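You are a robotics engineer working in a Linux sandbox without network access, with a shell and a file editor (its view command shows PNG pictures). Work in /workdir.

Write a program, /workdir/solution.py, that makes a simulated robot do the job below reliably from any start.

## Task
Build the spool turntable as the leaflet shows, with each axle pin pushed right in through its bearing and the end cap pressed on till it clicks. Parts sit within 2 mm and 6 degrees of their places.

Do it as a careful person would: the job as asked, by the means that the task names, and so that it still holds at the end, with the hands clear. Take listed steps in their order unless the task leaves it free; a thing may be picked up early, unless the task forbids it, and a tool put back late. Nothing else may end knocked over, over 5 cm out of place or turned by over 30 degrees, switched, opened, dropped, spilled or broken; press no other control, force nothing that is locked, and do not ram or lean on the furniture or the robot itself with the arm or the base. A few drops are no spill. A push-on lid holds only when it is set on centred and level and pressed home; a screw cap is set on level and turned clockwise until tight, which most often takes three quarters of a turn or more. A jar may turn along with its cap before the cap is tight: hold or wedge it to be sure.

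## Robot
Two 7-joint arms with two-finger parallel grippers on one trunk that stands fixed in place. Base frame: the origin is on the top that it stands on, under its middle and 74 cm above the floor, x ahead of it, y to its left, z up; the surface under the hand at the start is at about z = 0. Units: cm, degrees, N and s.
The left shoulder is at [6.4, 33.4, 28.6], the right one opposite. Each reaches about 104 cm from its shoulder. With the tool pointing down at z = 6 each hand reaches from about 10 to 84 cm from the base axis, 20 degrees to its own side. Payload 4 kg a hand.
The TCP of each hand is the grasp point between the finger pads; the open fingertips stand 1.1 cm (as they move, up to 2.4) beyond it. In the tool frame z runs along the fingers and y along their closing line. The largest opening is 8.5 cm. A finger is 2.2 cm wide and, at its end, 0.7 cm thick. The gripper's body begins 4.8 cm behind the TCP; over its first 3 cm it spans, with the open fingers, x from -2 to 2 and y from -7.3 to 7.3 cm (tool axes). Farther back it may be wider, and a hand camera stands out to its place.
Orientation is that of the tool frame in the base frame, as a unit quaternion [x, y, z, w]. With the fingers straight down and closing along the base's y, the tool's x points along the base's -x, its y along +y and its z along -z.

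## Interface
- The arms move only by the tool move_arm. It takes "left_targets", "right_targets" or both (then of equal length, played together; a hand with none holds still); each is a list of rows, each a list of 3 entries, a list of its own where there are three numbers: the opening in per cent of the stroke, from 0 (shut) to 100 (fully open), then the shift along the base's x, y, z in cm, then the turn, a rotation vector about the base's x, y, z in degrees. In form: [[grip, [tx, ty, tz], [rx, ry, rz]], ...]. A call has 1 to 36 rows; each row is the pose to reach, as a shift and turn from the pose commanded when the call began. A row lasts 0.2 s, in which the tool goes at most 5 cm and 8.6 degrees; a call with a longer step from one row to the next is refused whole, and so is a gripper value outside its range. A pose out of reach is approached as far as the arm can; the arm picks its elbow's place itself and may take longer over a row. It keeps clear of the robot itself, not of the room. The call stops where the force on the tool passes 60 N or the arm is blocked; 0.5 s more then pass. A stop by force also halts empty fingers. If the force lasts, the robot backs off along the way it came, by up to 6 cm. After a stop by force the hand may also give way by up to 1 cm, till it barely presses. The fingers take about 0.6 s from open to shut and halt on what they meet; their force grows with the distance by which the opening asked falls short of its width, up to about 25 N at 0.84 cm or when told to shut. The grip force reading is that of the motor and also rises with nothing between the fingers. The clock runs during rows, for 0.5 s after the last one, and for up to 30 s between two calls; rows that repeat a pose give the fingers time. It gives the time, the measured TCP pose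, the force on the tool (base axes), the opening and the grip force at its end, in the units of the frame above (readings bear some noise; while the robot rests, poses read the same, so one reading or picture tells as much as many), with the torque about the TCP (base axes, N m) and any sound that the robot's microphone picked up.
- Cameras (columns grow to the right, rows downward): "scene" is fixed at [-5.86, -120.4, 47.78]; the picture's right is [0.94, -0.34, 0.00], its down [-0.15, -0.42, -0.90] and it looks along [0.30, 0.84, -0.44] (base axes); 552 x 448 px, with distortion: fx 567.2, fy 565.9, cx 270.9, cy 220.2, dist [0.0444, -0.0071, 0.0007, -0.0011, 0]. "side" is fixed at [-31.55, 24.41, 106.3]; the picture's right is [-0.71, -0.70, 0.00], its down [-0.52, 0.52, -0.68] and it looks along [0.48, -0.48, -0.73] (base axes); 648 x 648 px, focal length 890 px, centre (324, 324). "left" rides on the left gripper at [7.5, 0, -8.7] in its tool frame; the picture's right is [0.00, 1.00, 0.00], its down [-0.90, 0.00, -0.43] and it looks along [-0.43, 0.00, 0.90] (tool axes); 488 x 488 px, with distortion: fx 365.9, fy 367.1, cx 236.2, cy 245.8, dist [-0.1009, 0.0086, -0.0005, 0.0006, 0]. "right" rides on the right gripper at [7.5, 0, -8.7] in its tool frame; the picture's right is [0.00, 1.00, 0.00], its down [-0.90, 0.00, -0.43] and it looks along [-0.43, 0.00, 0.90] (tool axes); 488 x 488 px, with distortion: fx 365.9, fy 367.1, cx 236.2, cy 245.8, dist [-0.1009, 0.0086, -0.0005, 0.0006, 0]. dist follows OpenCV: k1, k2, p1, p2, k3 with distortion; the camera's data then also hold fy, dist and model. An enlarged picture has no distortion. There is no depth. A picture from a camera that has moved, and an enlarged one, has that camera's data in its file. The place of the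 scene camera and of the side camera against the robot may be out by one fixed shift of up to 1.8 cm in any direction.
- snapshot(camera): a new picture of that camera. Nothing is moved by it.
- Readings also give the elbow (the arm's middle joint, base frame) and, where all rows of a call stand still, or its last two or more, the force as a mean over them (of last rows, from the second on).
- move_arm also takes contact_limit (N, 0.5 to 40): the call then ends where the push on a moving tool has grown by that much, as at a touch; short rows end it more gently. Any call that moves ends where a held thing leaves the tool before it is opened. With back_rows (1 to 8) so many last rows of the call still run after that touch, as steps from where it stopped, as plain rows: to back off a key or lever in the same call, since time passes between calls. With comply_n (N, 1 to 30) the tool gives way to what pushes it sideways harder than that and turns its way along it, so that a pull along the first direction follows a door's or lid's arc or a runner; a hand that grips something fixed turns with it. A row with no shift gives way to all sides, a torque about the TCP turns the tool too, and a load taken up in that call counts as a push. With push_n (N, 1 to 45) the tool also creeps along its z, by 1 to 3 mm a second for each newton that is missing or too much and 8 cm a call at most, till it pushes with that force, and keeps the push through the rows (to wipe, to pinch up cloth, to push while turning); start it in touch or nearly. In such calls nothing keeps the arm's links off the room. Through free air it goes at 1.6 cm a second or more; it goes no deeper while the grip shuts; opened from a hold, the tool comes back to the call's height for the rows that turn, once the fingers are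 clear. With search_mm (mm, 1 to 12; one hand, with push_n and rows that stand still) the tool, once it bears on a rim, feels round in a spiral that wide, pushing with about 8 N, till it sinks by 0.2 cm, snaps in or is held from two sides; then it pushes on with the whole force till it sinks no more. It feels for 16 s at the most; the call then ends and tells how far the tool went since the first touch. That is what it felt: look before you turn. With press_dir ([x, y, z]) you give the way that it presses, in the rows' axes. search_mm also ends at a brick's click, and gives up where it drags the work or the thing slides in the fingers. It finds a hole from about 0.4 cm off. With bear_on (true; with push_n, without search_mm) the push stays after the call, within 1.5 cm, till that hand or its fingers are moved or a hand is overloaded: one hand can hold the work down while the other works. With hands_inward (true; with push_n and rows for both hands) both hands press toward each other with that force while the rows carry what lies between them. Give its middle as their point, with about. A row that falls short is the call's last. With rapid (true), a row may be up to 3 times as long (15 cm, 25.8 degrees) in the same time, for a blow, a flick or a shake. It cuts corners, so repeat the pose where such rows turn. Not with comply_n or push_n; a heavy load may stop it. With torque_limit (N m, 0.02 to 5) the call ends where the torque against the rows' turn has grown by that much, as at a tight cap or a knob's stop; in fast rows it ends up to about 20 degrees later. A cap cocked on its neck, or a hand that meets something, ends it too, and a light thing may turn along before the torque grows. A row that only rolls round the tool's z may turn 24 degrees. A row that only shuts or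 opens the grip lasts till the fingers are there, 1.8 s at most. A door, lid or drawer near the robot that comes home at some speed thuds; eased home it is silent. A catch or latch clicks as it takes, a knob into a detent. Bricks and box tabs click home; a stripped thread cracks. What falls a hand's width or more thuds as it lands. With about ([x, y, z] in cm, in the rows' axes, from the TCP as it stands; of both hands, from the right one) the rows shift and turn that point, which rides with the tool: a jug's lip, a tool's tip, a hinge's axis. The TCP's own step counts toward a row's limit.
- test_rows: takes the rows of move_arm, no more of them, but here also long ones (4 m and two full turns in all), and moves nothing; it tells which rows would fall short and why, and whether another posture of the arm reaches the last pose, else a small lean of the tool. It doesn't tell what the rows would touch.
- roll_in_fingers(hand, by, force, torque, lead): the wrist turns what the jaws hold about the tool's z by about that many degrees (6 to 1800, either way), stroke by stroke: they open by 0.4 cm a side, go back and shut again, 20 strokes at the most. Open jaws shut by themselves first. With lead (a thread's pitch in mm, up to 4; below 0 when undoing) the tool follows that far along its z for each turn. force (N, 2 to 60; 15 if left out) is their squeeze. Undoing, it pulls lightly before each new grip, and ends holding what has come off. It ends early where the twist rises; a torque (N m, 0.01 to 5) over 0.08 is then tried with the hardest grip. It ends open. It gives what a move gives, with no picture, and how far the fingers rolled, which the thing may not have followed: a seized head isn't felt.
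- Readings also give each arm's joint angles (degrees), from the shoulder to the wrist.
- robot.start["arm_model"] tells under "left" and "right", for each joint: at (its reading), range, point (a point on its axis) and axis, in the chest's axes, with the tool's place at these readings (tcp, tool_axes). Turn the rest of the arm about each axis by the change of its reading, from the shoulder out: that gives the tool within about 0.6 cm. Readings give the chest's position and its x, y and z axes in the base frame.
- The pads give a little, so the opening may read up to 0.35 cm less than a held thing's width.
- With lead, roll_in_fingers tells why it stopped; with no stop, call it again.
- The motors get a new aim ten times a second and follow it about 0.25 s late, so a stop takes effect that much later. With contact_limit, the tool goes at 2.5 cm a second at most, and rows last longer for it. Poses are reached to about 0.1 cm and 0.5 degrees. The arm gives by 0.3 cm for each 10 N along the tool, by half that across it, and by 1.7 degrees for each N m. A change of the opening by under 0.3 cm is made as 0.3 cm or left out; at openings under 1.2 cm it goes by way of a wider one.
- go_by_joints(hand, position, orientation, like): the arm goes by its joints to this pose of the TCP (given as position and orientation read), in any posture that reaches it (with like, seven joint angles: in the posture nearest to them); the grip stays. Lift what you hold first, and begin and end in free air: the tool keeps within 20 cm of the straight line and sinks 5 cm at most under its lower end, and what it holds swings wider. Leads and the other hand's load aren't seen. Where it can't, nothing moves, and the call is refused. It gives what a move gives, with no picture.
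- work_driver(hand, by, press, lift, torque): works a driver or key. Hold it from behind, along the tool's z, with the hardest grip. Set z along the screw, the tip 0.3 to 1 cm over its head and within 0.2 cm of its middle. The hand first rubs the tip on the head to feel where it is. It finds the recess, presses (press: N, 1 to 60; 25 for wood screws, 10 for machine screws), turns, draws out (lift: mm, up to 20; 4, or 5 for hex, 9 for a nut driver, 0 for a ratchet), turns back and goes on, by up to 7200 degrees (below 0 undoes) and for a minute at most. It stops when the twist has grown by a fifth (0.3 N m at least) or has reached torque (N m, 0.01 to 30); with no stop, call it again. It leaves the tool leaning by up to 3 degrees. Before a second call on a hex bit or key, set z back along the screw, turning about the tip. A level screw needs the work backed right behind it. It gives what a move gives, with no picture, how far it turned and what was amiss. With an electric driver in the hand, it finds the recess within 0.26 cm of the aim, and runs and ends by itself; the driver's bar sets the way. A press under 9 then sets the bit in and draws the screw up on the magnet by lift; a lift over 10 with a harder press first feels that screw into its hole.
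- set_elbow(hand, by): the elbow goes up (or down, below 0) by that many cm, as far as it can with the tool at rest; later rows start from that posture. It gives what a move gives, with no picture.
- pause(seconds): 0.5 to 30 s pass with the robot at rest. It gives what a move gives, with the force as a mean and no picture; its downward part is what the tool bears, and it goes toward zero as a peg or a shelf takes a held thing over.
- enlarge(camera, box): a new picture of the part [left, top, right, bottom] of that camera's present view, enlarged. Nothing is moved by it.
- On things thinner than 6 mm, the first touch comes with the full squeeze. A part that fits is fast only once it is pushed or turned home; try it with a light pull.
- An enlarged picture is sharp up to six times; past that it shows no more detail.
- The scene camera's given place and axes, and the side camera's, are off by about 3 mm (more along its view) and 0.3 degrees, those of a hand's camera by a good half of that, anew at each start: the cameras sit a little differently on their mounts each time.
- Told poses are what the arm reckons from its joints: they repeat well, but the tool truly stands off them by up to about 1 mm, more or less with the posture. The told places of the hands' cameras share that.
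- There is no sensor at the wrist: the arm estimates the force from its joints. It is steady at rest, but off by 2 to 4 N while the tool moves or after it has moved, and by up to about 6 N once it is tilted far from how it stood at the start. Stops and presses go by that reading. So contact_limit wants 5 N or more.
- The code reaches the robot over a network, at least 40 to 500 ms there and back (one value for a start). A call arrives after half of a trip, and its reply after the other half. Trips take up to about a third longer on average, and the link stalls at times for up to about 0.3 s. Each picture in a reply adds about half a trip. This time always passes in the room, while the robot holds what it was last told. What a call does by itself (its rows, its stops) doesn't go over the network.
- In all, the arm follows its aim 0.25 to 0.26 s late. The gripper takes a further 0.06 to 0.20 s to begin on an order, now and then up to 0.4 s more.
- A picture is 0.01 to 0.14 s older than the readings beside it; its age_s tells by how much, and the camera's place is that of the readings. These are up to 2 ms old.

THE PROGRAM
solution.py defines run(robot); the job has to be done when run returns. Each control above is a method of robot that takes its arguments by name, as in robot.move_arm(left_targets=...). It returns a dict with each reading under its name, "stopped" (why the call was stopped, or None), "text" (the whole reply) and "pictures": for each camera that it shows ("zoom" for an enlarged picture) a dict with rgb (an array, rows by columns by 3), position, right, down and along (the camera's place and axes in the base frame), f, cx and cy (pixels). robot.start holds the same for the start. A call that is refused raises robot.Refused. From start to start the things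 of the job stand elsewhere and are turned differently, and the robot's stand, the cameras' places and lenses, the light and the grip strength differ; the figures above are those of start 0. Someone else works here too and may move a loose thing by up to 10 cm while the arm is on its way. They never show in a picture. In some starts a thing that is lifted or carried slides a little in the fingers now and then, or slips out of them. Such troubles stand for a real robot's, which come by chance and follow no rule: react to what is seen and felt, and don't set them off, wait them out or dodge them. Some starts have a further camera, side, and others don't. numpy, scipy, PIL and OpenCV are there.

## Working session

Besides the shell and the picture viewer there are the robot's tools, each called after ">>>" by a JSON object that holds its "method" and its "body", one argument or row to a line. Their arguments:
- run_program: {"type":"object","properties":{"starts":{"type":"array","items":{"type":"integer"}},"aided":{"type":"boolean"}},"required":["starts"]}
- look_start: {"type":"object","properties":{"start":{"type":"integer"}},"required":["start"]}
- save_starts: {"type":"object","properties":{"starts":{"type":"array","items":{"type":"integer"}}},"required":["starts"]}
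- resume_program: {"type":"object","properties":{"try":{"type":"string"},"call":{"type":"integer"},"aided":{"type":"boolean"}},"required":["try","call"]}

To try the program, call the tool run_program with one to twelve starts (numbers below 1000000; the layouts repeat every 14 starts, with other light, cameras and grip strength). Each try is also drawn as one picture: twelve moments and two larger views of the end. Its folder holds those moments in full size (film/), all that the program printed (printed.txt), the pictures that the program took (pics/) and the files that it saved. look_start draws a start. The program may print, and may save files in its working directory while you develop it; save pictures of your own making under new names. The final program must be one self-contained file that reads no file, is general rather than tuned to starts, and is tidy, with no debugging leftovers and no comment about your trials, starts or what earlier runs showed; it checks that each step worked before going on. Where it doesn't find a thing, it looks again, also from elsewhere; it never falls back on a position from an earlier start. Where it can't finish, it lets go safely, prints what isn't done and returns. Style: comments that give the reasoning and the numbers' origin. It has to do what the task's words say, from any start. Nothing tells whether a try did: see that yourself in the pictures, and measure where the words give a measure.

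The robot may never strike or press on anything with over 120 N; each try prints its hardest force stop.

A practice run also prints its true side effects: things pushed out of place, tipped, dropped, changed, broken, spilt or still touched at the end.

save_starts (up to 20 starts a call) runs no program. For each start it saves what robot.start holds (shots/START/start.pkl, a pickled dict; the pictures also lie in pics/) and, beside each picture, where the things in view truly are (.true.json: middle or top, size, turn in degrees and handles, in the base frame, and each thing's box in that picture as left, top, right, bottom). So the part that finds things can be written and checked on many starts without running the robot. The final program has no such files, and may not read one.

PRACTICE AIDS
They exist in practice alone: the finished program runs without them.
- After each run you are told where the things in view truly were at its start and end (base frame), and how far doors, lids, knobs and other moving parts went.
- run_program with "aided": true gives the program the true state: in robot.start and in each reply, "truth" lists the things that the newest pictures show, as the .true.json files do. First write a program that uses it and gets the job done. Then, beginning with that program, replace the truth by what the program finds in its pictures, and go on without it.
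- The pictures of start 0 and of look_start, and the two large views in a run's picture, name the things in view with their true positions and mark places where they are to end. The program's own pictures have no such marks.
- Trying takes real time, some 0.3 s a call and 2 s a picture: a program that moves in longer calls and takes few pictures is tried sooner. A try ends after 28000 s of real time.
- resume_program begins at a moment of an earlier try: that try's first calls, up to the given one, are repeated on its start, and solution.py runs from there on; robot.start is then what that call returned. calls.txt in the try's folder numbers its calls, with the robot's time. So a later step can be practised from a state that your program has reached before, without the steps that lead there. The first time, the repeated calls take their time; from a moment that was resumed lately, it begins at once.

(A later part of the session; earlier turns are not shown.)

```bash
cd /workdir; cat src/8_*.py
```

```text
# ----------------------------------------------------------------------------------------------
# The job.
# ----------------------------------------------------------------------------------------------

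HOVER = 4.0


class Job(Scene):
    def __init__(self, robot):
        super().__init__(robot)
        self.steps = leaflet_steps(self.base)
        self.shunned = []
        self.clicked = False

    def empty(self, seats):
        return [seat for seat in seats if all(part.seat is not seat for part in self.room.parts)]

    # ---- Picking up

    def pick(self, plan):
        arm, part = plan.arm, plan.part
        width = GRIPS[part.kind][0]

        def grasp():
            return part.pose @ inverse(plan.grasp)

        self.shunned.append((arm, grasp()))
        arm.grip = 100 * (width + SPARE) / OPEN
        if not self.travel(arm, backed_off(grasp())):
            raise Setback(f'the {arm.name} hand has no way to the {part.kind}')
        self.locate(arm, part, 0.8)
        arm.go(backed_off(grasp(), 3.0))
        if arm.feel(grasp(), 0.5):
            raise Setback(f'the fingers met something on their way to the {part.kind}')
        self.locate(arm, part, 0.3)
        if norm(place_of(grasp()) - place_of(arm.tool)) > 0.1:
            arm.go(grasp())
        arm.open_to(0)
        if abs(arm.width - width) > 0.3:
            raise Setback(f'the fingers closed to {arm.width} cm on the {part.kind}')
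        arm.load, arm.grasp = part, inverse(arm.tool) @ part.pose
        self.shunned.pop()
        if part.kind == 'pin':
            # It may roll in the fingers once it is off the table. Let that happen before it is carried.
            arm.go(shifted(arm.tool, 0.6 * Z))
            arm.wait(3.0)
        if part is not self.base:
            arm.go(shifted(arm.tool, 2.0 * Z), 0.7)
            self.measure_load(arm)

    # ---- Putting in place

    def misfit(self, part, seat):
        """How far a part is from a seat: along its way out, across that (cm), and in angle."""
        offset, way = place_of(part.pose) - place_of(seat.pose), unit(seat.way_out)
        angle = angle_between(part.pose[:3, 2], seat.pose[:3, 2])
        return offset @ way, norm(np.cross(offset, way)), min(angle, 180 - angle) if part.kind == 'bearing' else angle

    def approach(self, arm, seat):
        """Carry the load over a seat. Returns the way it is to lie there, in the seat's frame."""
        for _, frame in islice(clear_placings(self.room, arm, arm.load, seat, arm.grasp), 5):
            above = shifted(frame @ inverse(arm.grasp), seat.way_out + HOVER * Z)
            if arm.load is self.platter and seat.holder:
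                # The platter hides the base, unless it is held well ahead of it.
                above = shifted(above, -2.0 * Z - 6.0 * unit(above[:3, 0] * [1, 1, 0]))
            if self.travel(arm, above):
                return inverse(seat.pose) @ frame
        raise Setback(f'as it is held, the {arm.load.kind} cannot be brought to its place')

    def place(self, arm, seat):
        part = arm.load
        spin = self.approach(arm, seat)

        def tool(out):
            """The hand's pose with the part that share of its way out from the seat."""
            # A part that has rolled in the fingers is not rolled back.
            frame = seat.pose @ spin @ pose(rotation=turn(Z, azimuth(held[1]) - azimuth(arm.grasp[1])))
            return shifted(frame @ inverse(arm.grasp), out * seat.way_out)

        def look(reach):
            self.measure_load(arm)
            if seat.holder:
                self.locate(arm, self.base, reach)

        held = arm.grasp
        look(0.8)
        if part is self.platter:
            arm.go(shifted(tool(1), 2.0 * Z))
        if arm.feel(tool(1), 0.5):
            raise Setback(f'the {part.kind} met something above its place')
        for _ in range(3):
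            self.measure_load(arm) if part is self.platter else look(0.3)
            error = norm(place_of(tool(1)) - place_of(arm.tool))
            arm.settle(tool(1))
            if error < 0.3:
                break
        # The loose base gives way to a pin, so the pin goes 2 mm further, till its head meets the fork.
        short = arm.feel(tool(-0.1 if part.kind == 'pin' and seat.holder else 0))
        if short > 0.35:
            arm.go(tool(1), 0.5)
            raise Setback(f'the {part.kind} stuck {short:.1f} cm short of its place')
        if seat.holder and part is not self.platter:
            look(0.5)
            out, across, _ = self.misfit(part, seat)
            if out > (0.8 if part.kind == 'pin' else 0.5) or across > 0.25:
                arm.go(shifted(arm.tool, seat.way_out), 0.5)
                raise Setback(f'the {part.kind} missed its place')
        self.let_go(arm)
        if seat.holder:
            part.seat = seat
            self.inspect(arm, part)

    def let_go(self, arm):
        arm.load = None
        arm.open_to(arm.width + 0.6)
        arm.follow(straight(arm.tool, backed_off(arm.tool, 1.5), 0.5)
                   + straight(backed_off(arm.tool, 1.5), backed_off(arm.tool), 1.5))

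    def inspect(self, arm, part):
        """Measure a part in its seat, which leaves it little freedom except along its way out."""
        seat = part.seat
        self.locate(arm, self.base, 0.5)
        way = unit(seat.way_out)
        side = unit(np.cross(way, [1, 2, 3]))
        guess = pose(place_of(seat.pose), part.pose[:3, :3])
        found = self.sight(arm, part, [guess, shifted(guess, 0.5 * way)], [0.4, 0.06, 0.06, 3, 3, 3], 0.4,
                           np.array([way, side, np.cross(way, side)]).T)
        if found.support < SUPPORT[part.kind] - 0.1:
            part.seat, part.found = None, False
            raise Setback(f'the {part.kind} is not in its place')
        part.pose = found.pose

    # ---- Pressing

    def push_pin_home(self, pin):
        """Pinch the pin's head and the fork's inner wall together: the base is too light to push against."""
        seat = pin.seat
        span = PIN_HEAD + PIN_SHANK + self.misfit(pin, seat)[0]
        middle = apply(seat.pose, (PIN_SHANK - span / 2) * Z)
        tools = [pose(middle, tool_rotation(azimuth(seat.way_out) + side, pitch)) @ pose((0.5 - fingertip(span)) * Z)
                 for side in (-90, 90) for pitch in range(-30, 31, 10)]
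        for arm, tool in islice(easiest(self.room, self.arms, tools, span + 0.8), 5):
            arm.grip = 100 * (span + 0.8) / OPEN
            if not self.travel(arm, backed_off(tool)):
                continue
            before = self.base.pose
            self.locate(arm, self.base, 0.5)
            if arm.feel(self.base.pose @ inverse(before) @ tool, 0.5):
                raise Setback('the fingers met something on their way to a pin')
            arm.open_to(PIN_HEAD + PIN_SHANK - 0.5)
            self.let_go(arm)
            return self.inspect(arm, pin)
        raise Setback('no hand can get at a pin to push it home')

    def press_cap(self):
        """Press with the shut fingers, tilted so that one edge of their tips bears on the cap's middle."""
        def tool(yaw, pitch):
            return pose(apply(self.cap.pose, CAP_HEIGHT / 2 * Z), tool_rotation(yaw, pitch)) @ pose(
                [-np.sign(pitch), 0, -fingertip(0)])

        tools = [shifted(tool(yaw, sign * pitch), 0.6 * Z)
                 for yaw in range(0, 360, 15) for pitch in range(8, 49, 8) for sign in (-1, 1)]
        for arm, above in islice(easiest(self.room, self.arms, tools, 0.0, [self.cap]), 5):
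            yaw, pitch, _ = tool_angles(above)
            arm.grip = 40.0
            if not self.travel(arm, backed_off(above)):
                continue
            self.inspect(arm, self.cap)
            arm.open_to(0)
            arm.go(shifted(tool(yaw, pitch), 0.6 * Z))
            arm.settle(shifted(tool(yaw, pitch), 0.6 * Z))
            arm.wait(0.5)
            free = arm.force[2]
            # The arm gives 0.4 mm for each newton, so each step adds about 5 N. It would stop at 60 N.
            for _ in range(20):
                reply = arm.command(straight(arm.tool, shifted(arm.tool, -0.2 * Z), 0.1))
                self.clicked |= 'click' in reply['text']
                if self.clicked or reply['stopped'] or arm.force[2] - free > 50:
                    break
            arm.command(straight(arm.tool, shifted(arm.tool, 3 * Z), 0.5))
            arm.grip = 40.0
            arm.go(backed_off(above))
            self.inspect(arm, self.cap)
            if self.clicked:
                return
        raise Setback('the cap did not click')

    # ---- Deciding

    def choose(self, seats):
        """The next transfer: the easiest of the best matching of parts with these seats."""
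        parts = [part for part in self.room.parts if part.kind == seats[0].kind and not part.seat]
        plans = {(part, seat): plan_transfer(self.room, self.arms, part, seat, self.shunned)
                 for part in parts for seat in seats}
        matching = min(([plans[pair] for pair in zip(order, seats)] for order in permutations(parts, len(seats))),
                       key=lambda chosen: sum(plan.cost if plan else 20 for plan in chosen))
        return min(filter(None, matching), key=lambda plan: plan.cost, default=None)

    def advance(self):
        """Do the next thing that the leaflet asks. Returns False when nothing is left."""
        for part in self.room.parts:
            if not part.found:
                self.search(part)
        for pin in self.pins:
            if pin.seat and not self.platter.seat and self.misfit(pin, pin.seat)[0] > 0.1:
                self.push_pin_home(pin)
                return True
        seats = next(filter(None, map(self.empty, self.steps)), None)
        if seats:
            for arm in self.arms:
                if arm.load:
                    self.place(arm, min(seats, key=lambda seat: next(
                        clear_placings(self.room, arm, arm.load, seat, arm.grasp), [np.inf])[0]))
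                    return True
            plan = self.choose(seats)
            if not plan:
                raise Failure(f'no hand can fit {seats[0].name}')
            self.pick(plan)
            self.place(plan.arm, plan.seat)
        elif not self.clicked:
            self.press_cap()
        else:
            return False
        return True

    def recover(self):
        """Get the hands out of whatever they were doing, and note what they have lost."""
        for arm in self.arms:
            arm.wait(0.5)
            if arm.has_dropped():
                arm.load.found, arm.load = False, None
            if arm.tool[2, 3] < 11:
                if not arm.load and arm.grip == 0:
                    arm.open_to(arm.width + SPARE)
                arm.command(straight(arm.tool, shifted(arm.tool, 3 * Z) if arm.load else backed_off(arm.tool, 3), 0.7))

    def work(self):
        self.survey()
        for _ in range(25):
            try:
                while self.advance():
                    pass
                return
            except Setback as setback:
                print(f'Trying again: {setback}.')
                self.recover()
        raise Failure('too much went wrong')


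def run(robot):
    job = Job(robot)
    try:
        job.work()
        print('The turntable is built.')
    except (Failure, Setback) as reason:
        print(f'Giving up: {reason}.')
    for arm in job.arms:
        try:
            job.park(arm)
        except Setback:
            pass
```

```bash
cd /workdir; cat t/fake.py src/hooks.py; cat build.sh dev.sh py ed.py
```

```text
# dev: kinematic stand-in for the robot, with perfect sight. ./py t/fake.py LAYOUT[:SEED] ...
import sys,time,io,contextlib
from vt import *
from truths import things
from harness import world
EXTRA={3:[dict(name='end cap',centre=[6.8,-41.4,.8],yaw=0,tilt=0)],12:[dict(name='axle pin',centre=[5.8,-18.3,.7],yaw=157,tilt=90)]}
class Refused(Exception): pass
class Kin:
    def __init__(s,m,chest):
        s.at=np.array(m['at']); s.q=s.at.copy(); s.lim=np.array(m['range']); s.p=np.array(m['point'])+chest; s.a=[unit(np.array(a)) for a in m['axis']]
        s.T0=pose(np.array(m['tcp'])+chest,Rotation.from_matrix(np.array(m['tool_axes']).T).as_matrix()); s.cmd=s.T0.copy(); s.w=8.5; s.held=None
    def fk(s,q):
        T=np.eye(4); J=[]
        for p,a,d in zip(s.p,s.a,q-s.at):
            J.append((apply(T,p),T[:3,:3]@a)); R=turn(a,d); T=T@pose(p-R@p,R)
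        T=T@s.T0
        return T,np.array([np.r_[np.cross(a,T[:3,3]-p),a*30] for p,a in J]).T
    def ik(s,q,G):
        q=q.copy()
        for _ in range(12):
            T,J=s.fk(q); e=np.r_[G[:3,3]-T[:3,3],30*np.radians(rotation_vector(G[:3,:3]@T[:3,:3].T))]
            if norm(e)<.01: break
            q=np.clip(q+np.degrees(J.T@np.linalg.solve(J@J.T+.5*np.eye(6),e*min(1,1.5/norm(e)))),*s.lim.T)
        return q,norm(e)
class Fake:
    Refused=Refused
    def __init__(s,i,seed):
        s.start=pickle.load(open(f'shots/{i}/start.pkl','rb')); s.rng=np.random.RandomState(seed); s.seed=seed; s.t=0; s.notes=[]
        s.k={h:Kin(s.start['arm_model'][h],np.array(s.start['chest position'])) for h in('left','right')}
        ts=things(i)+EXTRA.get(i,[]); s.parts=[Part(k,true_pose(t,k)) for k,n in NAMES.items() for t in ts if t['name']==n]
        _,s.room,_=world(i); s.room.parts=s.parts; s.base=s.parts[0]; s.movers=int(seed>0); s.nclose=0; s.when=s.rng.randint(0,9)
    def reply(s,text='',stopped=None):
        r=dict(text=text,stopped=stopped,t=s.t)
        for h,k in s.k.items():
            T=k.fk(k.q)[0]; r.update({h+'_position':T[:3,3],h+'_orientation':Rotation.from_matrix(T[:3,:3]).as_quat(),h+'_width':k.w,h+'_contact_force':[0,0,0],h+'_joint angles':k.q})
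            if k.held:
                if k.held is s.base: s.move(s.base,T@k.g)
                k.held.pose=T@k.g
        return r
    def on_base(s): return [p for p in s.parts if p is not s.base and level_distance(place_of(p.pose),place_of(s.base.pose))<6.3 and not any(k.held is p for k in s.k.values())]
    def move(s,p,F):
        D=F@inverse(p.pose)
        for o in [p]+(s.on_base() if p is s.base else []): o.pose=D@o.pose
    def coworker(s,p):
        for _ in range(200):
            F=pose(place_of(p.pose)+heading(s.rng.rand()*360)*s.rng.uniform(4,10),turn(Z,s.rng.uniform(-25,25))@p.pose[:3,:3])
            if p.kind=='bearing': F=resting_poses('bearing',place_of(F))[0]
            pts=apply(F,PART_POINTS[p.kind]); pts[:,2]=np.maximum(pts[:,2],1.6)
            if s.room.is_free(pts,np.full(len(pts),1.5),[p]+(s.on_base() if p is s.base else [])): s.notes.append(f'moved {p.kind} to {place_of(F).round()}'); s.move(p,F); return
    def run(s,kw,commit):
        h='left' if 'left_targets' in kw else 'right'; k=s.k[h]; q=k.q; prev=k.cmd; short=False
        for g,t,r in kw[h+'_targets']:
            G=pose(k.cmd[:3,3]+t,Rotation.from_rotvec(r,degrees=True).as_matrix()@k.cmd[:3,:3])
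            if commit and (norm(G[:3,3]-prev[:3,3])>5 or norm(rotation_vector(G[:3,:3]@prev[:3,:3].T))>8.6): raise Refused('step')
            q,e=k.ik(q,G); short|=e>.3; prev=G
        if not commit: return {h+' hand would fall short':short,'text':''}
        assert len(kw[h+'_targets'])<=36
        k.q=q; T=k.cmd=k.fk(q)[0]; s.t+=.6+.2*len(kw[h+'_targets']); w=g*.085; text=''
        if short: s.notes.append('SHORT')
        if abs(q[2])>95 or q[1]<0: s.notes.append(f'FLIP {q.round()}')
        if k.held and w>k.w: k.held=None
        if not k.held:
            if g==0 and k.w>0:
                near=[p for p in s.parts if norm(apply(p.pose,GRIPS[p.kind][1]*Z)-apply(T,1.7*Z))<1.6 and k.w>GRIPS[p.kind][0]>k.w-1.4]
                if near:
                    p=k.held=near[0]; k.g=inverse(T)@p.pose; w=GRIPS[p.kind][0]; s.nclose+=1
                    if p.kind=='pin' and s.rng.rand()<.5: w=1.4; k.g=shifted(k.g@SPINS[4],.25*Z)
            k.w=w
            if k.w==0 and T[2,3]<9.2: text='click'
        return s.reply(text)
    def move_arm(s,**kw): return s.run(kw,True)
    def test_rows(s,**kw): return s.run(kw,False)
    def pause(s,seconds): s.t+=seconds; return s.reply()
    def set_elbow(s,hand,by):
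        k=s.k[hand]; G=k.fk(k.q)[0]
        while abs(k.q[2])>30:
            n=np.linalg.svd(k.fk(k.q)[1])[2][-1]; q,e=k.ik(k.q-3*n*np.sign(n[2]*k.q[2]),G)
            if abs(q[2])>abs(k.q[2])-.1: break
            k.q=q
        return s.reply()
def sight(self,arm,part,guesses,spread,reach,axes=None,shape=None):
    F=arm.robot; who=sys._getframe(1).f_code.co_name
    p=min((p for p in F.parts if p.kind==part.kind),key=lambda p:norm(place_of(p.pose)-place_of(guesses[0])))
    if F.movers and F.nclose>=F.when and who=='locate' and not part.seat and (p is F.base or F.rng.rand()<.5): F.movers=0; F.coworker(p)
    if norm(place_of(p.pose)-place_of(guesses[0]))>reach+(1.5 if who=='identify' else .4): return Fit(guesses[0])
    T=p.pose
    if part.kind!='base' and who!='identify':
        T=min([T@f@sp for f in([pose(),FLIP] if part.kind=='bearing' else [pose()]) for sp in (SPINS[::8] if part.kind=='pin' else [None] ) for sp in [sp if sp is not None else pose(rotation=turn(Z,azimuth((inverse(T@f)@guesses[0])[:3,0])))]],key=lambda t:norm(t-guesses[0]))
    return Fit(T,1,10)
def survey(self):
    F=self.arms[0].robot
    for arm in self.arms:
        arm.go(shifted(arm.tool, max(PARK_HEIGHT - arm.tool[2, 3], 0) * Z), 3.0); arm.go(self.survey_pose(arm, *arm.coordinates(arm.tool)[[1, 5]]), 3.0)
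    n=len(self.sweep(0))
    if n<10: F.notes.append(f'only {n} views')
    self.room.heights=F.room.heights; self.room.rack=F.room.rack
    for b,p in zip(self.bearings,[p for p in F.parts if p.kind=='bearing']): b.pose,b.found=p.pose.copy(),True
    for kind in('base','pin','platter','cap'):
        for a,p in zip([p for p in self.room.parts if p.kind==kind],[p for p in F.parts if p.kind==kind]):
            if not self.identify(a,place_of(p.pose)[:2]): F.notes.append('unseen '+kind)
def search(self,part):
    F=self.arms[0].robot; known=[o for o in self.room.parts if o.found and o.kind==part.kind]
    p=[p for p in F.parts if p.kind==part.kind and all(norm(place_of(p.pose)-place_of(o.pose))>.5 for o in known if not o.seat) and (p is F.base or p not in F.on_base())][0]
    if not self.identify(part,place_of(p.pose)[:2]): raise Failure('search '+part.kind)
Scene.sight=sight; Scene.survey=survey; Scene.search=search; Arm.look=lambda s,*a:None
_pick=Job.pick; _lg=Job.let_go
def pick(self,plan):
    a=tool_angles(plan.part.pose@inverse(plan.grasp)); plan.arm.robot.seq.append(f"{plan.part.kind[:2]}{plan.arm.name[0].upper()}{plan.cost:.1f}{'' if plan.seat.holder else '*'}({a[1]:.0f},{a[2]:.0f}"); _pick(self,plan)
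def let_go(self,arm):
    a=tool_angles(arm.tool); flat='!' if arm.load and arm.load.kind=='pin' and abs((azimuth(arm.load.pose[2])+60)%60-30)>5 else ''
    arm.robot.seq[-1]+=f">{a[1]:.0f},{a[2]:.0f}{flat})"; _lg(self,arm)
Job.pick=pick; Job.let_go=let_go
def one(arg):
    i,seed=(list(map(int,arg.split(':')))+[0])[:2]; F=Fake(i,seed); F.seq=[]; t=time.time(); out=io.StringIO()
    with contextlib.redirect_stdout(out): run(F)
    o=[l for l in out.getvalue().split('\n') if l and 'built' not in l]
    from collections import Counter
    return f"{arg} {'OK' if 'built' in out.getvalue() else 'FAIL'} {time.time()-t:.0f}s t={F.t:.0f} {' '.join(F.seq[:16]) if VERB or 'built' not in out.getvalue() else len(F.seq)} {list(dict.fromkeys(F.notes))[:3] or ''} {[f'{n}x{l[:70]}' for l,n in Counter(x.replace('Trying again: ','') for x in o).items()] or ''}"
VERB='-v' in sys.argv
if __name__=='__main__':
    from multiprocessing import Pool
    with Pool(2) as p:
        for l in p.imap(one,[a for a in sys.argv[1:] if a!='-v']): print(l,flush=True)


# ======== development hooks (never in the final program) ========
import pickle, time, traceback
np.set_printoptions(precision=2, suppress=True, linewidth=200)
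NAMES = {'base': 'turntable base', 'bearing': 'ball bearing', 'pin': 'axle pin', 'platter': 'platter', 'cap': 'end cap'}
LOG, REC, STATE = [], [], {'t': 0, 'truth': None, 'n': 0, 'data': None, 'job': None}
def log(*a):
    LOG.append(f"{STATE['n']:4d} {STATE['t']:6.1f} " + ' '.join(str(x) for x in a))
class Spy:
    def __init__(s, robot): s._r = robot; s.start = robot.start; s.Refused = robot.Refused
    def __getattr__(s, name):
        def call(**kw):
            STATE['n'] += 1
            try: r = getattr(s._r, name)(**kw)
            except s.Refused as e:
                log('REFUSED', name, e); raise
            STATE['t'] = r.get('t', STATE['t']); STATE['truth'] = r.get('truth') or STATE['truth']
            if name == 'enlarge': STATE['data'] = r['pictures']['zoom']
            keys = ('t:', 'left_', 'right_', 'chest', 'right joints allow', 'left joints allow', 'truth')
            extra = ' | '.join(l for l in r['text'].split('\n') if l and not l.startswith(keys))
            if name == 'move_arm':
                h = 'left' if 'left_targets' in kw else 'right'
                T = pose(r[h + '_position'], Rotation.from_quat(r[h + '_orientation']).as_matrix())
                log('    mv', h[0], len(kw[h + '_targets']), 'feel' if 'contact_limit' in kw else '', place_of(T), tool_angles(T).round().astype(int), 'F', np.array(r[h + '_contact_force']), 'w', r[h + '_width'], 'q', np.round(r[h + '_joint angles']).astype(int), r['stopped'] or '', extra[:300])
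            elif name == 'test_rows':
                if 'in reach' not in extra: log('    test', extra[:300])
            elif name != 'enlarge' and ('sound' in extra.lower() or 'hear' in extra.lower()): log('   ', name, extra[:200])
            return r
        return call
def truth_error(kind, frame):
    c = apply(frame, {'base': 3.0, 'platter': 1.1, 'pin': 0.2}.get(kind, 0) * Z)
    ts = [t for t in STATE['truth'] or [] if t['name'] == NAMES[kind]]
    if not ts: return ''
    t = min(ts, key=lambda t: norm(c - t['centre']))
    return f"err {c - t['centre']} T {t['centre']} y{t['yaw']:.0f} t{t['tilt']}"
_sight = Scene.sight
def sight(self, arm, part, guesses, spread, reach, axes=np.eye(3), shape=None):
    t0 = time.process_time(); f = _sight(self, arm, part, guesses, spread, reach, axes, shape)
    import sys; who = sys._getframe(1).f_code.co_name
    near = min(guesses, key=lambda g: norm(g - f.pose))
    log(f"  see#{len(REC)} {who} {arm.name[0]} {part.kind} s={f.support:.2f} L={f.length:.0f} d={place_of(f.pose) - place_of(near)} a={norm(rotation_vector(f.pose[:3,:3] @ near[:3,:3].T)):.1f} z={f.pose[2,3]:.2f}", truth_error(part.kind, f.pose), f"{time.process_time() - t0:.1f}s")
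    record(arm, who=who, kind=part.kind, guesses=guesses, spread=spread, reach=reach, axes=axes, result=f.pose, support=f.support,
           parts=[(p.kind, p.pose) for p in self.room.parts if p.found and p is not part], rack=self.room.rack[0][1] if self.room.rack else None)
    return f
Scene.sight = sight
def record(arm, **kw):
    d = dict(STATE['data']); d['rgb'] = cv2.imencode('.jpg', d['rgb'], [1, 97, cv2.IMWRITE_JPEG_SAMPLING_FACTOR, cv2.IMWRITE_JPEG_SAMPLING_FACTOR_444])[1]
    REC.append(dict(kw, data=d, tool=arm.tool, width=arm.width, mount=arm.mount, arm=arm.name, truth=STATE['truth'], n=STATE['n'], tint=arm.table_blueness))
_look = Arm.look
def look(self, points=None, border=0.5):
    p = _look(self, points, border)
    if points is None: log(f'  wide#{len(REC)}', self.name[0]); record(self, who='wide', kind=None)
    return p
Arm.look = look
def traced(cls, name, describe=lambda *a: '', after=None):
    inner = getattr(cls, name)
    def outer(self, *a, **k):
        log(name.upper(), describe(self, *a))
        try: r = inner(self, *a, **k)
        except Setback as e:
            log('!!', name, e); raise
        if after: log('  ->', after(self, *a))
        return r
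    setattr(cls, name, outer)
traced(Job, 'pick', lambda s, p: f"{p.part.kind} {p.arm.name} -> {p.seat.name} cost {p.cost:.1f} at {place_of(p.part.pose)} {tool_angles(p.part.pose @ inverse(p.grasp)).round()}")
traced(Job, 'place', lambda s, a, seat: seat.name)
traced(Job, 'inspect', lambda s, a, p: p.kind, lambda s, a, p: f"misfit {p.seat.name} {np.array(s.misfit(p, p.seat))}")
for n in ('push_pin_home', 'press_cap', 'recover'): traced(Job, n)
traced(Scene, 'search', lambda s, p: p.kind)
traced(Scene, 'identify', lambda s, p, place: f'{p.kind} {place}')
traced(Scene, 'survey', after=lambda s: f"mounts {[(len(a.mounts), (a.mount - CAMERA_PLACE).round(2).tolist(), round(float(a.table_blueness), 2)) for a in s.arms]}")
_init = Job.__init__
def init(self, robot): _init(self, robot); STATE['job'] = self
Job.__init__ = init
_run = run
def run(robot):
    try: _run(Spy(robot))
    except Exception: print(traceback.format_exc()[-900:])
    finally:
        print('calls', STATE['n'], 't', STATE['t'], 'pics', len(REC), 'cpu', round(time.process_time()))
        open('log.txt', 'w').write('\n'.join(LOG) + '\n')
        pickle.dump(dict(rec=REC, heights=STATE['job'].room.heights), open('rec.pkl', 'wb'))
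#!/bin/bash
cd /workdir; cat src/[1-9]_*.py > lib.py
#!/bin/bash
# dev build: library + logging hooks
cd /workdir; ./build.sh; cat lib.py src/hooks.py > solution.py; python3 -m py_compile solution.py
#!/bin/bash
cd /workdir; ./build.sh; PYTHONPATH=$PYTHONPATH:/workdir exec python3 "$@"
def sub(f,a,b):
    import glob
    f=glob.glob(f'/workdir/src/{f}*.py')[0]
    s=open(f).read(); assert s.count(a)==1,(f,a,s.count(a)); open(f,'w').write(s.replace(a,b))
def between(f,a,b,new):
    """replace from marker a up to (not including) marker b"""
    import glob
    f=glob.glob(f'/workdir/src/{f}*.py')[0]
    s=open(f).read(); assert s.count(a)==1,(f,a,s.count(a)); i=s.index(a); j=s.index(b,i+1) if b else len(s); open(f,'w').write(s[:i]+new+s[j:])
```

```bash
cd /workdir; cat src/3_*.py src/4_*.py
```

```text
# ----------------------------------------------------------------------------------------------
# Pictures, and poses found by laying a shape's outlines onto the edges in a picture.
# ----------------------------------------------------------------------------------------------

class Picture:
    """An enlarged (so distortion-free) picture of a hand camera, with the pose and opening of the hand."""

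    def __init__(self, data, tool, width, mount):
        self.rgb = cv2.GaussianBlur(data['rgb'].astype(np.float32), (0, 0), 0.8)
        self.axes = np.array([data['right'], data['down'], data['along']], float)
        self.eye = apply(tool, mount)
        self.focal, self.centre = data['f'], np.array([data['cx'], data['cy']])
        self.tool, self.width = tool, width
        self.hand = [(solid, tool) for solid in hand_solids(width, 0.06)]

    def project(self, points):
        local = (points - self.eye) @ self.axes.T
        return self.centre + self.focal * local[..., :2] / np.maximum(local[..., 2:], 0.5)

    def on_level(self, pixels, height):
        """Where the lines of sight through these pixels meet a level plane."""
        rays = ((pixels - self.centre) / self.focal) @ self.axes[:2] + self.axes[2]
        return self.eye + rays * ((height - self.eye[2]) / np.minimum(rays[..., 2:], -0.05))

    def scale(self, point):
        """Pixels for each cm at that point."""
        return self.focal / max((point - self.eye) @ self.axes[2], 1.0)

    def shows(self, pixels, border=3):
        return ((pixels > border) & (pixels < np.array(self.rgb.shape[1::-1]) - 1 - border)).all(-1)

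    def colour(self, name):
        """0 to 1 for each pixel. Channel differences are taken against the brightness, so that they
        hold in shade and under a colour cast; each ramp lies midway between the part and its rivals."""
        if name == 'lighter':
            return 2 * np.log(self.rgb.mean(2) + 5)
        red, green, blue = self.rgb.transpose(2, 0, 1) / (self.rgb.max(2) + 10)
        score = {'green': green - np.maximum(red, blue) - 0.12,
                 'red': red - green - 1.5 * np.maximum(green - blue, 0) - 0.15,
                 'orange': np.minimum(red - blue - 0.3, 2 * (green - blue) - 0.15)}[name]
        return np.clip(score / 0.2, 0, 1)

    def blueness(self):
        smooth = cv2.GaussianBlur(self.rgb, (0, 0), 1.0) + 8
        return np.log(smooth[..., 2] / smooth[..., 0])

    def covered_by(self, bodies):
        """The pixels that these (solid, pose) pairs fill, with a border of a few pixels."""
        mask = np.zeros(self.rgb.shape[:2], np.uint8)
        for solid, frame in bodies:
            corners = apply(frame, solid.corners)
            if ((corners - self.eye) @ self.axes[2]).max() > 1:
                cv2.fillConvexPoly(mask, cv2.convexHull(self.project(corners).astype(np.int32)), 1)
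        return cv2.dilate(mask, np.ones((11, 11), np.uint8)) > 0


def sample(image, pixels):
    pixels = pixels.astype(np.float32)
    return cv2.remap(image, pixels[..., 0], pixels[..., 1], cv2.INTER_LINEAR, borderMode=cv2.BORDER_REPLICATE)


def outline(picture, solid, frame, spacing=5.0):
    """Points along the solid's outline as the camera sees it, and their outward normals in the picture."""
    corners = apply(frame, solid.corners)
    pixels = picture.project(corners)
    order = cv2.convexHull(pixels.astype(np.float32), returnPoints=False)[:, 0]
    following = np.roll(order, -1)
    sides = pixels[following] - pixels[order]
    lengths = np.maximum(norm(sides, axis=1), 1e-6)
    ends = np.cumsum(lengths)
    along = np.arange(spacing / 2, ends[-1], max(spacing, ends[-1] / 400))
    side = np.searchsorted(ends, along)
    share = 1 - (ends[side] - along) / lengths[side]
    points = corners[order[side]] + share[:, None] * (corners[following[side]] - corners[order[side]])
    return points, sides[side][:, ::-1] * [1, -1] / lengths[side, None]


def visible_outlines(picture, shape, frame, others):
    """(solid, points, normals) for what can be seen of the shape. `others` are (solid, pose) in the way."""
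    for solid in shape:
        if solid.traced:
            points, normals = outline(picture, solid, frame)
            seen = picture.shows(picture.project(points), 6)
            for other, where in [(s, frame) for s in shape if s is not solid] + list(others):
                back = inverse(where)
                seen[seen] = ~other.hides(apply(back, points[seen]), apply(back, picture.eye))
            if seen.any():
                yield solid, points[seen], normals[seen]


def nearest_edges(picture, pixels, normals, reach, colour):
    """Along each normal, how many pixels away the likeliest edge lies, and how clear it is (0 to 1)."""
    steps = np.arange(-reach - 4, reach + 5)
    lines = pixels[:, None] + steps[:, None] * normals[:, None]
    profile = sample(picture.rgb, lines)
    contrast = norm(profile[:, 2:] - profile[:, :-2], axis=2)[:, 2:-2]
    before, here, after = contrast[:, :-2], contrast[:, 1:-1], contrast[:, 2:]
    clear = np.where((here >= before) & (here > after), here ** 2 / (here ** 2 + 8.0 ** 2), 0)
    if colour is not None:
        inside = sample(colour, lines)
        clear = clear * np.clip(1.5 * (inside[:, :-8] - inside[:, 8:]), 0, 1)
    steps = steps[4:-4]
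    best = (np.arange(len(pixels)), (clear * np.exp(-(steps / reach) ** 2)).argmax(1))
    fraction = 0.5 * (after - before)[best] / np.maximum((2 * here - before - after)[best], 1e-6)
    return steps[best[1]] + np.clip(fraction, -0.5, 0.5), clear[best]


class Fit:
    """A pose, the share of the visible outline that lies on edges, and that outline's length in cm."""

    def __init__(self, frame, support=0.0, length=0.0):
        self.pose, self.support, self.length = frame, support, length


def fit(picture, shape, guess, spread, reach, others=(), axes=np.eye(3)):
    """Refine a pose. `spread` is how far the guess may be off: along the three `axes` in cm, then
    about them in degrees. Edges are sought up to `reach` cm from the outline, then ever nearer."""
    spread = np.array(spread, float)
    scale = picture.scale(place_of(guess))
    colours = {solid.colour: picture.colour(solid.colour) for solid in shape if solid.colour}
    size = max(norm(solid.middle) + solid.radius for solid in shape) + reach
    sight = unit(place_of(guess) - picture.eye)
    others = [(solid, where) for solid, where in picture.hand + list(others)
              if norm(np.cross(apply(where, solid.middle) - picture.eye, sight)) < solid.radius + size]
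    change, frame, result = np.zeros(6), guess, Fit(guess)
    for share in (1, 1, 0.6, 0.35, 0.2, 0.1, 0):
        search = int(max(4, reach * scale * share))
        rows, misses, clarity = [], [], []
        for solid, points, normals in visible_outlines(picture, shape, frame, others):
            colour = colours.get(solid.colour)
            pixels = picture.project(points)
            miss, clear = nearest_edges(picture, pixels, normals, search, 1 - colour if solid.hole else colour)
            # How each point moves along its normal for a shift and a turn of the body.
            gradient = np.array([((picture.project(points + 0.01 * axis) - pixels) * normals).sum(1) / 0.01
                                 for axis in np.eye(3)]).T
            rows.append(np.c_[gradient @ axes, np.radians(np.cross(points - place_of(frame), gradient)) @ axes])
            misses.append(miss)
            clarity.append(clear)
        if not rows:
            return Fit(guess)
        rows, misses, clarity = np.vstack(rows), np.concatenate(misses), np.concatenate(clarity)
        step = np.zeros(6)
        for tolerance in np.geomspace(search, max(search / 5, 0.8), 5):
            weights = clarity / (1 + ((misses - rows @ step) / tolerance) ** 2) ** 2
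            # Neighbouring points share their errors, so each counts as if it were good to 2 px.
            weighted = rows.T * weights / 2.0 ** 2
            step = np.linalg.solve(weighted @ rows + np.diag(spread ** -2), weighted @ misses - change / spread ** 2)
        change = change + step
        vector = axes @ change[3:]
        frame = pose(place_of(guess) + axes @ change[:3], turn(unit(vector), norm(vector)) @ guess[:3, :3])
        matched = (abs(misses - rows @ step) < max(1.5, 0.025 * scale)) & (clarity > 0.25)
        result = Fit(frame, matched.mean(), len(rows) * 5.0 / scale)
    return result


def best_fit(picture, shape, guesses, *arguments):
    return max((fit(picture, shape, guess, *arguments) for guess in guesses), key=lambda f: f.support)


# The light grey side faces of the fully open fingers, in the tool frame.
FINGER_FACES = [Solid(box([1.04], [side * 4.45, side * 4.965], [-2.61, 0.87]), 'lighter') for side in (-1, 1)]


def measure_mount(picture):
    """Where the camera sits on the hand, from where it sees the open fingers; None if they are unclear."""
    bare = copy.copy(picture)
    bare.hand = []
    found = fit(bare, FINGER_FACES, picture.tool, [0.4] * 3 + [0.15] * 3, 0.6, (), picture.tool[:3, :3])
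    error = place_of(found.pose) - place_of(picture.tool)
    return apply(inverse(picture.tool), picture.eye - error) if found.support > 0.7 else None


# ----------------------------------------------------------------------------------------------
# The table from above: where the parts roughly lie, and what else stands in the way.
# ----------------------------------------------------------------------------------------------

CELL = 0.25
GRID = np.stack(np.meshgrid(np.arange(-25, 62, CELL), np.arange(-105, 55, CELL), indexing='ij'), -1)


def cell_of(points):
    index = np.rint((np.asarray(points)[..., :2] - GRID[0, 0]) / CELL).astype(int)
    return np.clip(index[..., 0], 0, GRID.shape[0] - 1), np.clip(index[..., 1], 0, GRID.shape[1] - 1)


def ring_kernel(inner, outer):
    steps = np.arange(-int(outer / CELL), int(outer / CELL) + 1) * CELL
    radius = np.hypot(*np.meshgrid(steps, steps))
    return ((radius >= inner) & (radius <= outer)).astype(np.uint8)


def grown(mask, distance):
    return cv2.dilate(mask.astype(np.uint8), ring_kernel(0, distance)) > 0


class TopView:
    """Counts for each cell of the table how many pictures showed it, and in which colour."""

    def __init__(self):
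        self.seen = np.zeros(GRID.shape[:2], np.float32)
        self.votes = {name: self.seen.copy() for name in ('table', 'grey', 'green', 'red', 'orange')}

    def add(self, picture, table_blueness, in_the_way):
        # Half a cm up is about the middle of the parts, so that they keep their place from all sides.
        points = np.dstack([GRID, np.full(GRID.shape[:2], 0.5)])
        pixels = picture.project(points)
        steep = norm(GRID - picture.eye[:2], axis=2) < 2 * picture.eye[2]
        covered = picture.covered_by(picture.hand + in_the_way).astype(np.float32)
        seen = picture.shows(pixels) & steep & (sample(covered, pixels) == 0)
        colours = {name: picture.colour(name) for name in ('green', 'red', 'orange')}
        plain = np.maximum.reduce(list(colours.values())) < 0.3
        # Grey things are about 0.24 less blue than the table under any light.
        offset = picture.blueness() - table_blueness
        colours['table'] = plain & (abs(offset) < 0.125)
        colours['grey'] = plain & (offset < -0.125) & (offset > -0.5)
        self.seen += seen
        for name, image in colours.items():
            self.votes[name] += seen * sample(image.astype(np.float32), pixels)

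    def share(self, name):
        return self.votes[name] / np.maximum(self.seen, 1)

    def blobs(self, share, smallest, largest, ground=False):
        """The points of each patch of that area (cm2) that has table, or known `ground`, around it,
        the clearest first. That leaves out the leaflets' drawings and bits of other equipment."""
        labels, _ = ndimage.label(share > 0.45)
        areas = np.bincount(labels.ravel()) * CELL ** 2
        found = []
        for label in np.flatnonzero((areas >= smallest) & (areas <= largest)):
            patch = labels == label
            around = grown(patch, 1.75) & ~grown(patch, 0.75) & (self.seen > 0)
            clear = np.maximum(self.share('table'), ground)[around].mean() if around.any() else 0
            if clear > 0.55:
                found.append((clear * share[patch].mean(), GRID[patch]))
        return [points for _, points in sorted(found, key=lambda entry: -entry[0])]

    def disc(self, name, radius):
        """The middle of the best disc of that colour and size with table around it, or None."""
        def mean(colour, kernel):
            def spread(image):
                return cv2.filter2D(image, -1, kernel / kernel.sum(), borderType=cv2.BORDER_CONSTANT)
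            seen = spread(np.minimum(self.seen, 1))
            return np.where(seen > 0.4, spread(self.share(colour)) / np.maximum(seen, 0.4), 0)
        inside = mean(name, ring_kernel(radius - 2.5, radius - 0.25))
        outside = mean('table', ring_kernel(radius + 0.25, radius + 1.5))
        best = np.unravel_index((inside + outside).argmax(), inside.shape)
        return GRID[best] if inside[best] > 0.7 and outside[best] > 0.55 else None

    def rack(self):
        """The pose of the bearing rack, a grey strip of 18.5 x 3 cm, with x toward the flat bearing."""
        for points in self.blobs(self.share('grey') + self.share('red'), 35, 90):
            centre, sides, angle = cv2.minAreaRect(points.astype(np.float32))
            if 17 < max(sides) < 21 and min(sides) < 5:
                along = heading(angle if sides[0] > sides[1] else angle + 90)
                offsets = (points - centre) @ along[:2]
                redness = self.share('red')[cell_of(points)]
                sign = 1 if redness[offsets > 6].sum() > redness[offsets < -6].sum() else -1
                return pose([*centre, 0], turn(Z, azimuth(sign * along)))
        return None

    def obstacle_heights(self, explained):
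        """How high things may be where no picture showed the table, apart from the `explained` cells."""
        # Only what hangs together with the table counts as free: the leaflets have table-blue drawings.
        labels, _ = ndimage.label((self.votes['table'] > 0.6) | explained)
        free = labels == 1 + np.bincount(labels.ravel(), minlength=2)[1:].argmax()
        # Wide unknown areas are the leaflets or what lies past the table. A leaflet is 27 cm high
        # and leans away at 58 degrees, so count up from the last free cell on the robot's side.
        kernel = np.ones((int(8 / CELL) + 1, int(24 / CELL) + 1), np.uint8)
        wide = grown(cv2.morphologyEx((~free).astype(np.uint8), cv2.MORPH_OPEN, kernel), 3.0) & ~free
        rows = np.arange(len(free))[:, None]
        last_free = np.maximum.accumulate(np.where(free, rows, -1), axis=0)
        slope = np.where(last_free < 0, 0, np.minimum(1 + 1.7 * CELL * (rows - last_free), 28))
        # The other equipment on the table is up to 8 cm high. Thin lines are edges and scratches.
        small = cv2.morphologyEx((~free & ~wide).astype(np.uint8), cv2.MORPH_OPEN, ring_kernel(0, 1.25))
        return np.where(wide, slope, 9.0 * small).astype(np.float32)
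```

```bash
cd /workdir; cat t/harness.py plotlay.py truths.py vt.py rv.py; ls pics runs shots t exp
```

```text
from vt import *
from truths import things
def world(i):
    class R: start=pickle.load(open(f'shots/{i}/start.pkl','rb'))
    arms=[Arm(R,h) for h in('left','right')]; room=Room(arms); H=np.zeros(GRID.shape[:2]); P={}
    for t in things(i):
        k=[k for k,n in NAMES.items() if n==t['name']]
        if k: p=Part(k[0],true_pose(t,k[0])); room.parts.append(p); P.setdefault(k[0],[]).append(p)
        else:
            F=pose(t['centre'],turn(Z,t['yaw'])); L=apply(inverse(F),np.dstack([GRID,GRID[...,0]*0])); m=(abs(L[...,0])<t['size'][0]/2+1)&(abs(L[...,1])<t['size'][1]/2+1)
            H[m]=np.minimum(1+1.7*(L[...,1]+t['size'][1]/2+1),28)[m] if t['name']=='leaflet' else 9
    room.heights=H
    flat=[p for p in P['bearing'] if p.pose[2,2]>.9][0]
    room.rack=[(s,pose(place_of(flat.pose)*[1,1,0]-RACK_PEG*Y,turn(Z,90))) for s in RACK]
    return arms,room,P
def desc(p):
    if not p: return '   --none--          '
    pk=p.part.pose@inverse(p.grasp)
    g=p.grasp@(SPINS[4] if p.part.kind=='pin' else pose())
    pl=best_placing(ROOM[0],p.arm,p.part,p.seat,g)[1]@inverse(g)
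    return f"{p.arm.name[0]}{p.cost:4.1f} {tool_angles(pk)[1]:3.0f},{tool_angles(pk)[2]:3.0f}>{tool_angles(pl)[1]:3.0f},{tool_angles(pl)[2]:3.0f}"
ROOM=[None]
import numpy as np, cv2
from truths import things
S=3.6
def P(x,y): return (int((25-y)*S),int((52-x)*S))
tiles=[]
for i in range(14):
    im=np.full((int(68*S),int(110*S),3),255,np.uint8)
    cv2.circle(im,P(6,-33),int(4.6*S),(150,150,150),-1); cv2.circle(im,P(0,0),int(4.7*S),(90,90,90),-1)
    cv2.circle(im,P(6,-33),int(25*S),(200,200,200),1); cv2.circle(im,P(6,33),int(72*S),(255,200,200),1)
    for t in things(i):
        x,y,_=t['centre']; n=t['name']; a=np.radians(t['yaw'])
        if n=='turntable base':
            cv2.circle(im,P(x,y),int(6.1*S),(0,140,255),-1)
            for k in range(3):
                b=a+np.radians(30+120*k); cv2.line(im,P(x+4*np.cos(b),y+4*np.sin(b)),P(x+10*np.cos(b),y+10*np.sin(b)),(0,0,0),1)
        elif n=='platter': cv2.circle(im,P(x,y),int(6.8*S),(120,120,120),-1)
        elif n=='end cap': cv2.circle(im,P(x,y),4,(0,0,255),-1)
        elif n=='ball bearing': cv2.circle(im,P(x,y),4,(200,0,200),-1 if t['tilt'] else 1)
        elif n=='axle pin':
            cv2.line(im,P(x-1.75*np.cos(a),y-1.75*np.sin(a)),P(x+1.75*np.cos(a),y+1.75*np.sin(a)),(0,160,0),2); cv2.circle(im,P(x+np.cos(a),y+np.sin(a)),3,(0,160,0),-1)
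        else:
            sx,sy,_=t['size']; c,s=np.cos(a),np.sin(a)
            pts=[P(x+u*sx/2*c-v*sy/2*s,y+u*sx/2*s+v*sy/2*c) for u,v in((1,1),(1,-1),(-1,-1),(-1,1))]
            cv2.polylines(im,[np.array(pts)],True,(255,0,0),1)
    cv2.putText(im,str(i),(5,235),0,0.6,(0,0,0),2); im[:,0]=0; im[0]=0
    tiles.append(im)
tiles+= [np.zeros_like(tiles[0])]*2
cv2.imwrite('pics/m.png',np.vstack([np.hstack(tiles[k:k+4]) for k in range(0,16,4)]))
import json,glob,sys
def things(i):
    out={}
    for f in glob.glob(f'shots/{i}/pics/*.true.json'):
        for t in json.load(open(f))['things']:
            out[(t['name'],tuple(t['centre']))]=t
    return sorted(out.values(),key=lambda t:t['name'])
if __name__=='__main__':
  for i in map(int,sys.argv[1:]):
    print('---',i)
    for t in things(i): print('  ',t['name'],t['centre'],t['size'],t['yaw'],t['tilt'],t.get('foot_top_z'), {k:v for k,v in t.items() if k not in('name','centre','size','yaw','tilt','foot_top_z','box')} or '')
# dev: helpers for offline vision tests
import pickle,glob,importlib
from lib import *
import lib
np.set_printoptions(precision=3,suppress=True,linewidth=170)
def load(run):
    return pickle.load(open(glob.glob(f'runs/{run}*' if '_' in str(run) else f'runs/{int(run):03d}_*')[0]+'/saved.pkl','rb'))
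def tool_of(r,h): return pose(r[h+'_position'],Rotation.from_quat(r[h+'_orientation']).as_matrix())
def pic(s,err=np.zeros(3)):
    tag,h,p,r,t=s
    return Picture(p,tool_of(r,h),r[h+'_width'],CAMERA_PLACE+err)
NAMES={'base':'turntable base','bearing':'ball bearing','pin':'axle pin','platter':'platter','cap':'end cap'}
def true_pose(t,kind):
    c=np.array(t['centre'],float)
    if kind=='base': return pose([c[0],c[1],0],turn(Z,t['yaw']+30))
    if kind=='platter': return pose(c-1.1*Z)
    if kind=='cap': return pose(c)
    if kind=='bearing': return pose(c) if t['tilt']<45 or t['tilt']>135 else pose(c,turn(Z,t['yaw']+90)@turn(Y,90))
    if kind=='pin':
        R=turn(Z,t['yaw']+180)@turn(Y,90)@turn(Z,90); return pose(c-0.25*R[:,2],R)
def trues(s,kind,T=None):
    return [true_pose(t,kind) for t in (T or s[4] or s[3].get('truth')) if t['name']==NAMES[kind]]
def draw(P,items,others=(),k=2,text=''):
    im=cv2.resize((255*(P.rgb/255)**0.8)[:,:,::-1].astype('u1'),None,fx=k,fy=k,interpolation=cv2.INTER_CUBIC)
    for shape,fr in items:
        for solid,pts,n in visible_outlines(P,shape,fr,P.hand+list(others)):
            for u,v in P.project(pts): cv2.circle(im,(int(round((u+.5)*k-.5)),int(round((v+.5)*k-.5))),1 if k>1 else 0,(255,255,0),-1)
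    im=im[::-1,::-1].copy(); cv2.putText(im,text,(4,16),0,.5,(0,255,255),1); return im
def sheet(ims,cols,size,f='pics/m.png'):
    ims=[cv2.resize(i,(size,size),interpolation=cv2.INTER_AREA) for i in ims]
    ims+=[np.zeros_like(ims[0])]*(-len(ims)%cols)
    cv2.imwrite(f,np.vstack([np.hstack(ims[i:i+cols]) for i in range(0,len(ims),cols)]))
def resid(P,shape,fr,others=()):
    out=[]
    for solid,pts,n in visible_outlines(P,shape,fr,P.hand+list(others)):
        c=P.colour(solid.colour) if solid.colour else None
        m,cl=nearest_edges(P,P.project(pts),n,8,1-c if solid.hole else c)
        g=cl>0.3
        if g.sum()>3: out.append(f"{shape.index(solid)}:{np.median(m[g])/P.scale(pts.mean(0))*10:+.2f}({g.sum()}/{len(g)})")
    return ' '.join(out)
def undist(s,err=np.zeros(3)):
    tag,h,p,r,t=s
    K=np.array([[p['f'],0,p['cx']],[0,p['fy'],p['cy']],[0,0,1]]); K2=K.copy(); K2[1,1]=p['f']
    q=dict(p); q['rgb']=cv2.undistort(p['rgb'],K,np.array(p['dist']),None,K2)
    return Picture(q,tool_of(r,h),r[h+'_width'],CAMERA_PLACE+err)
# dev: view recorded pictures of a run: rv.py RUN "[ids]" cols size
import sys
from vt import *
def loadrec(run):
    d=pickle.load(open(glob.glob(f'runs/{run}*')[0]+'/rec.pkl','rb')); return d
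def P_of(r):
    d=dict(r['data']); d['rgb']=cv2.imdecode(d['rgb'],1); return Picture(d,r['tool'],r['width'],r['mount'])
def others_of(r):
    o=[(s,f) for k,f in r.get('parts',[]) for s in SHAPES[k] if s.faces is not None]
    return o+([(s,r['rack']) for s in RACK] if r.get('rack') is not None else [])
if __name__=='__main__':
    R=loadrec(sys.argv[1])['rec']; ims=[]
    for i in eval(sys.argv[2]):
        r=R[i]; P=P_of(r)
        ims.append(draw(P,[(SHAPES[r['kind']],r['result'])] if r['kind'] and len(sys.argv)<6 else [],others_of(r),1,f"{i} {r['who']} {r.get('support',0):.2f}"))
    sheet(ims,int(sys.argv[3]),int(sys.argv[4]))
exp:
e1.py
e10.py
e11.py
e12.py
e2.py
e3.py
e4.py
e5.py
e6.py
e7.py
e8.py
e9.py

pics:
m.png
m1.png
m2.png
scenes0.png
scenes1.png

runs:
002_start0
003_start0
004_start8
005_start8
006_start8
007_start4
008_start8
009_start8
010_start8
011_start0
011_start11
011_start12
011_start3
011_start5
011_start6
011_start9
012_start6
013_start10
014_start10
015_start10
016_start12
016_start5
016_start6
017_start0
017_start1
017_start10
017_start11
017_start13
017_start2
017_start3
017_start4
017_start6
017_start7
017_start8
017_start9

shots:
0
1
10
11
12
13
2
3
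4
5
6
7
8
9

t:
fake.py
harness.py
t1.py
t10.py
t11.py
t12.py
t2.py
t3.py
t4.py
t5.py
t6.py
t7.py
t8.py
t9.py
```

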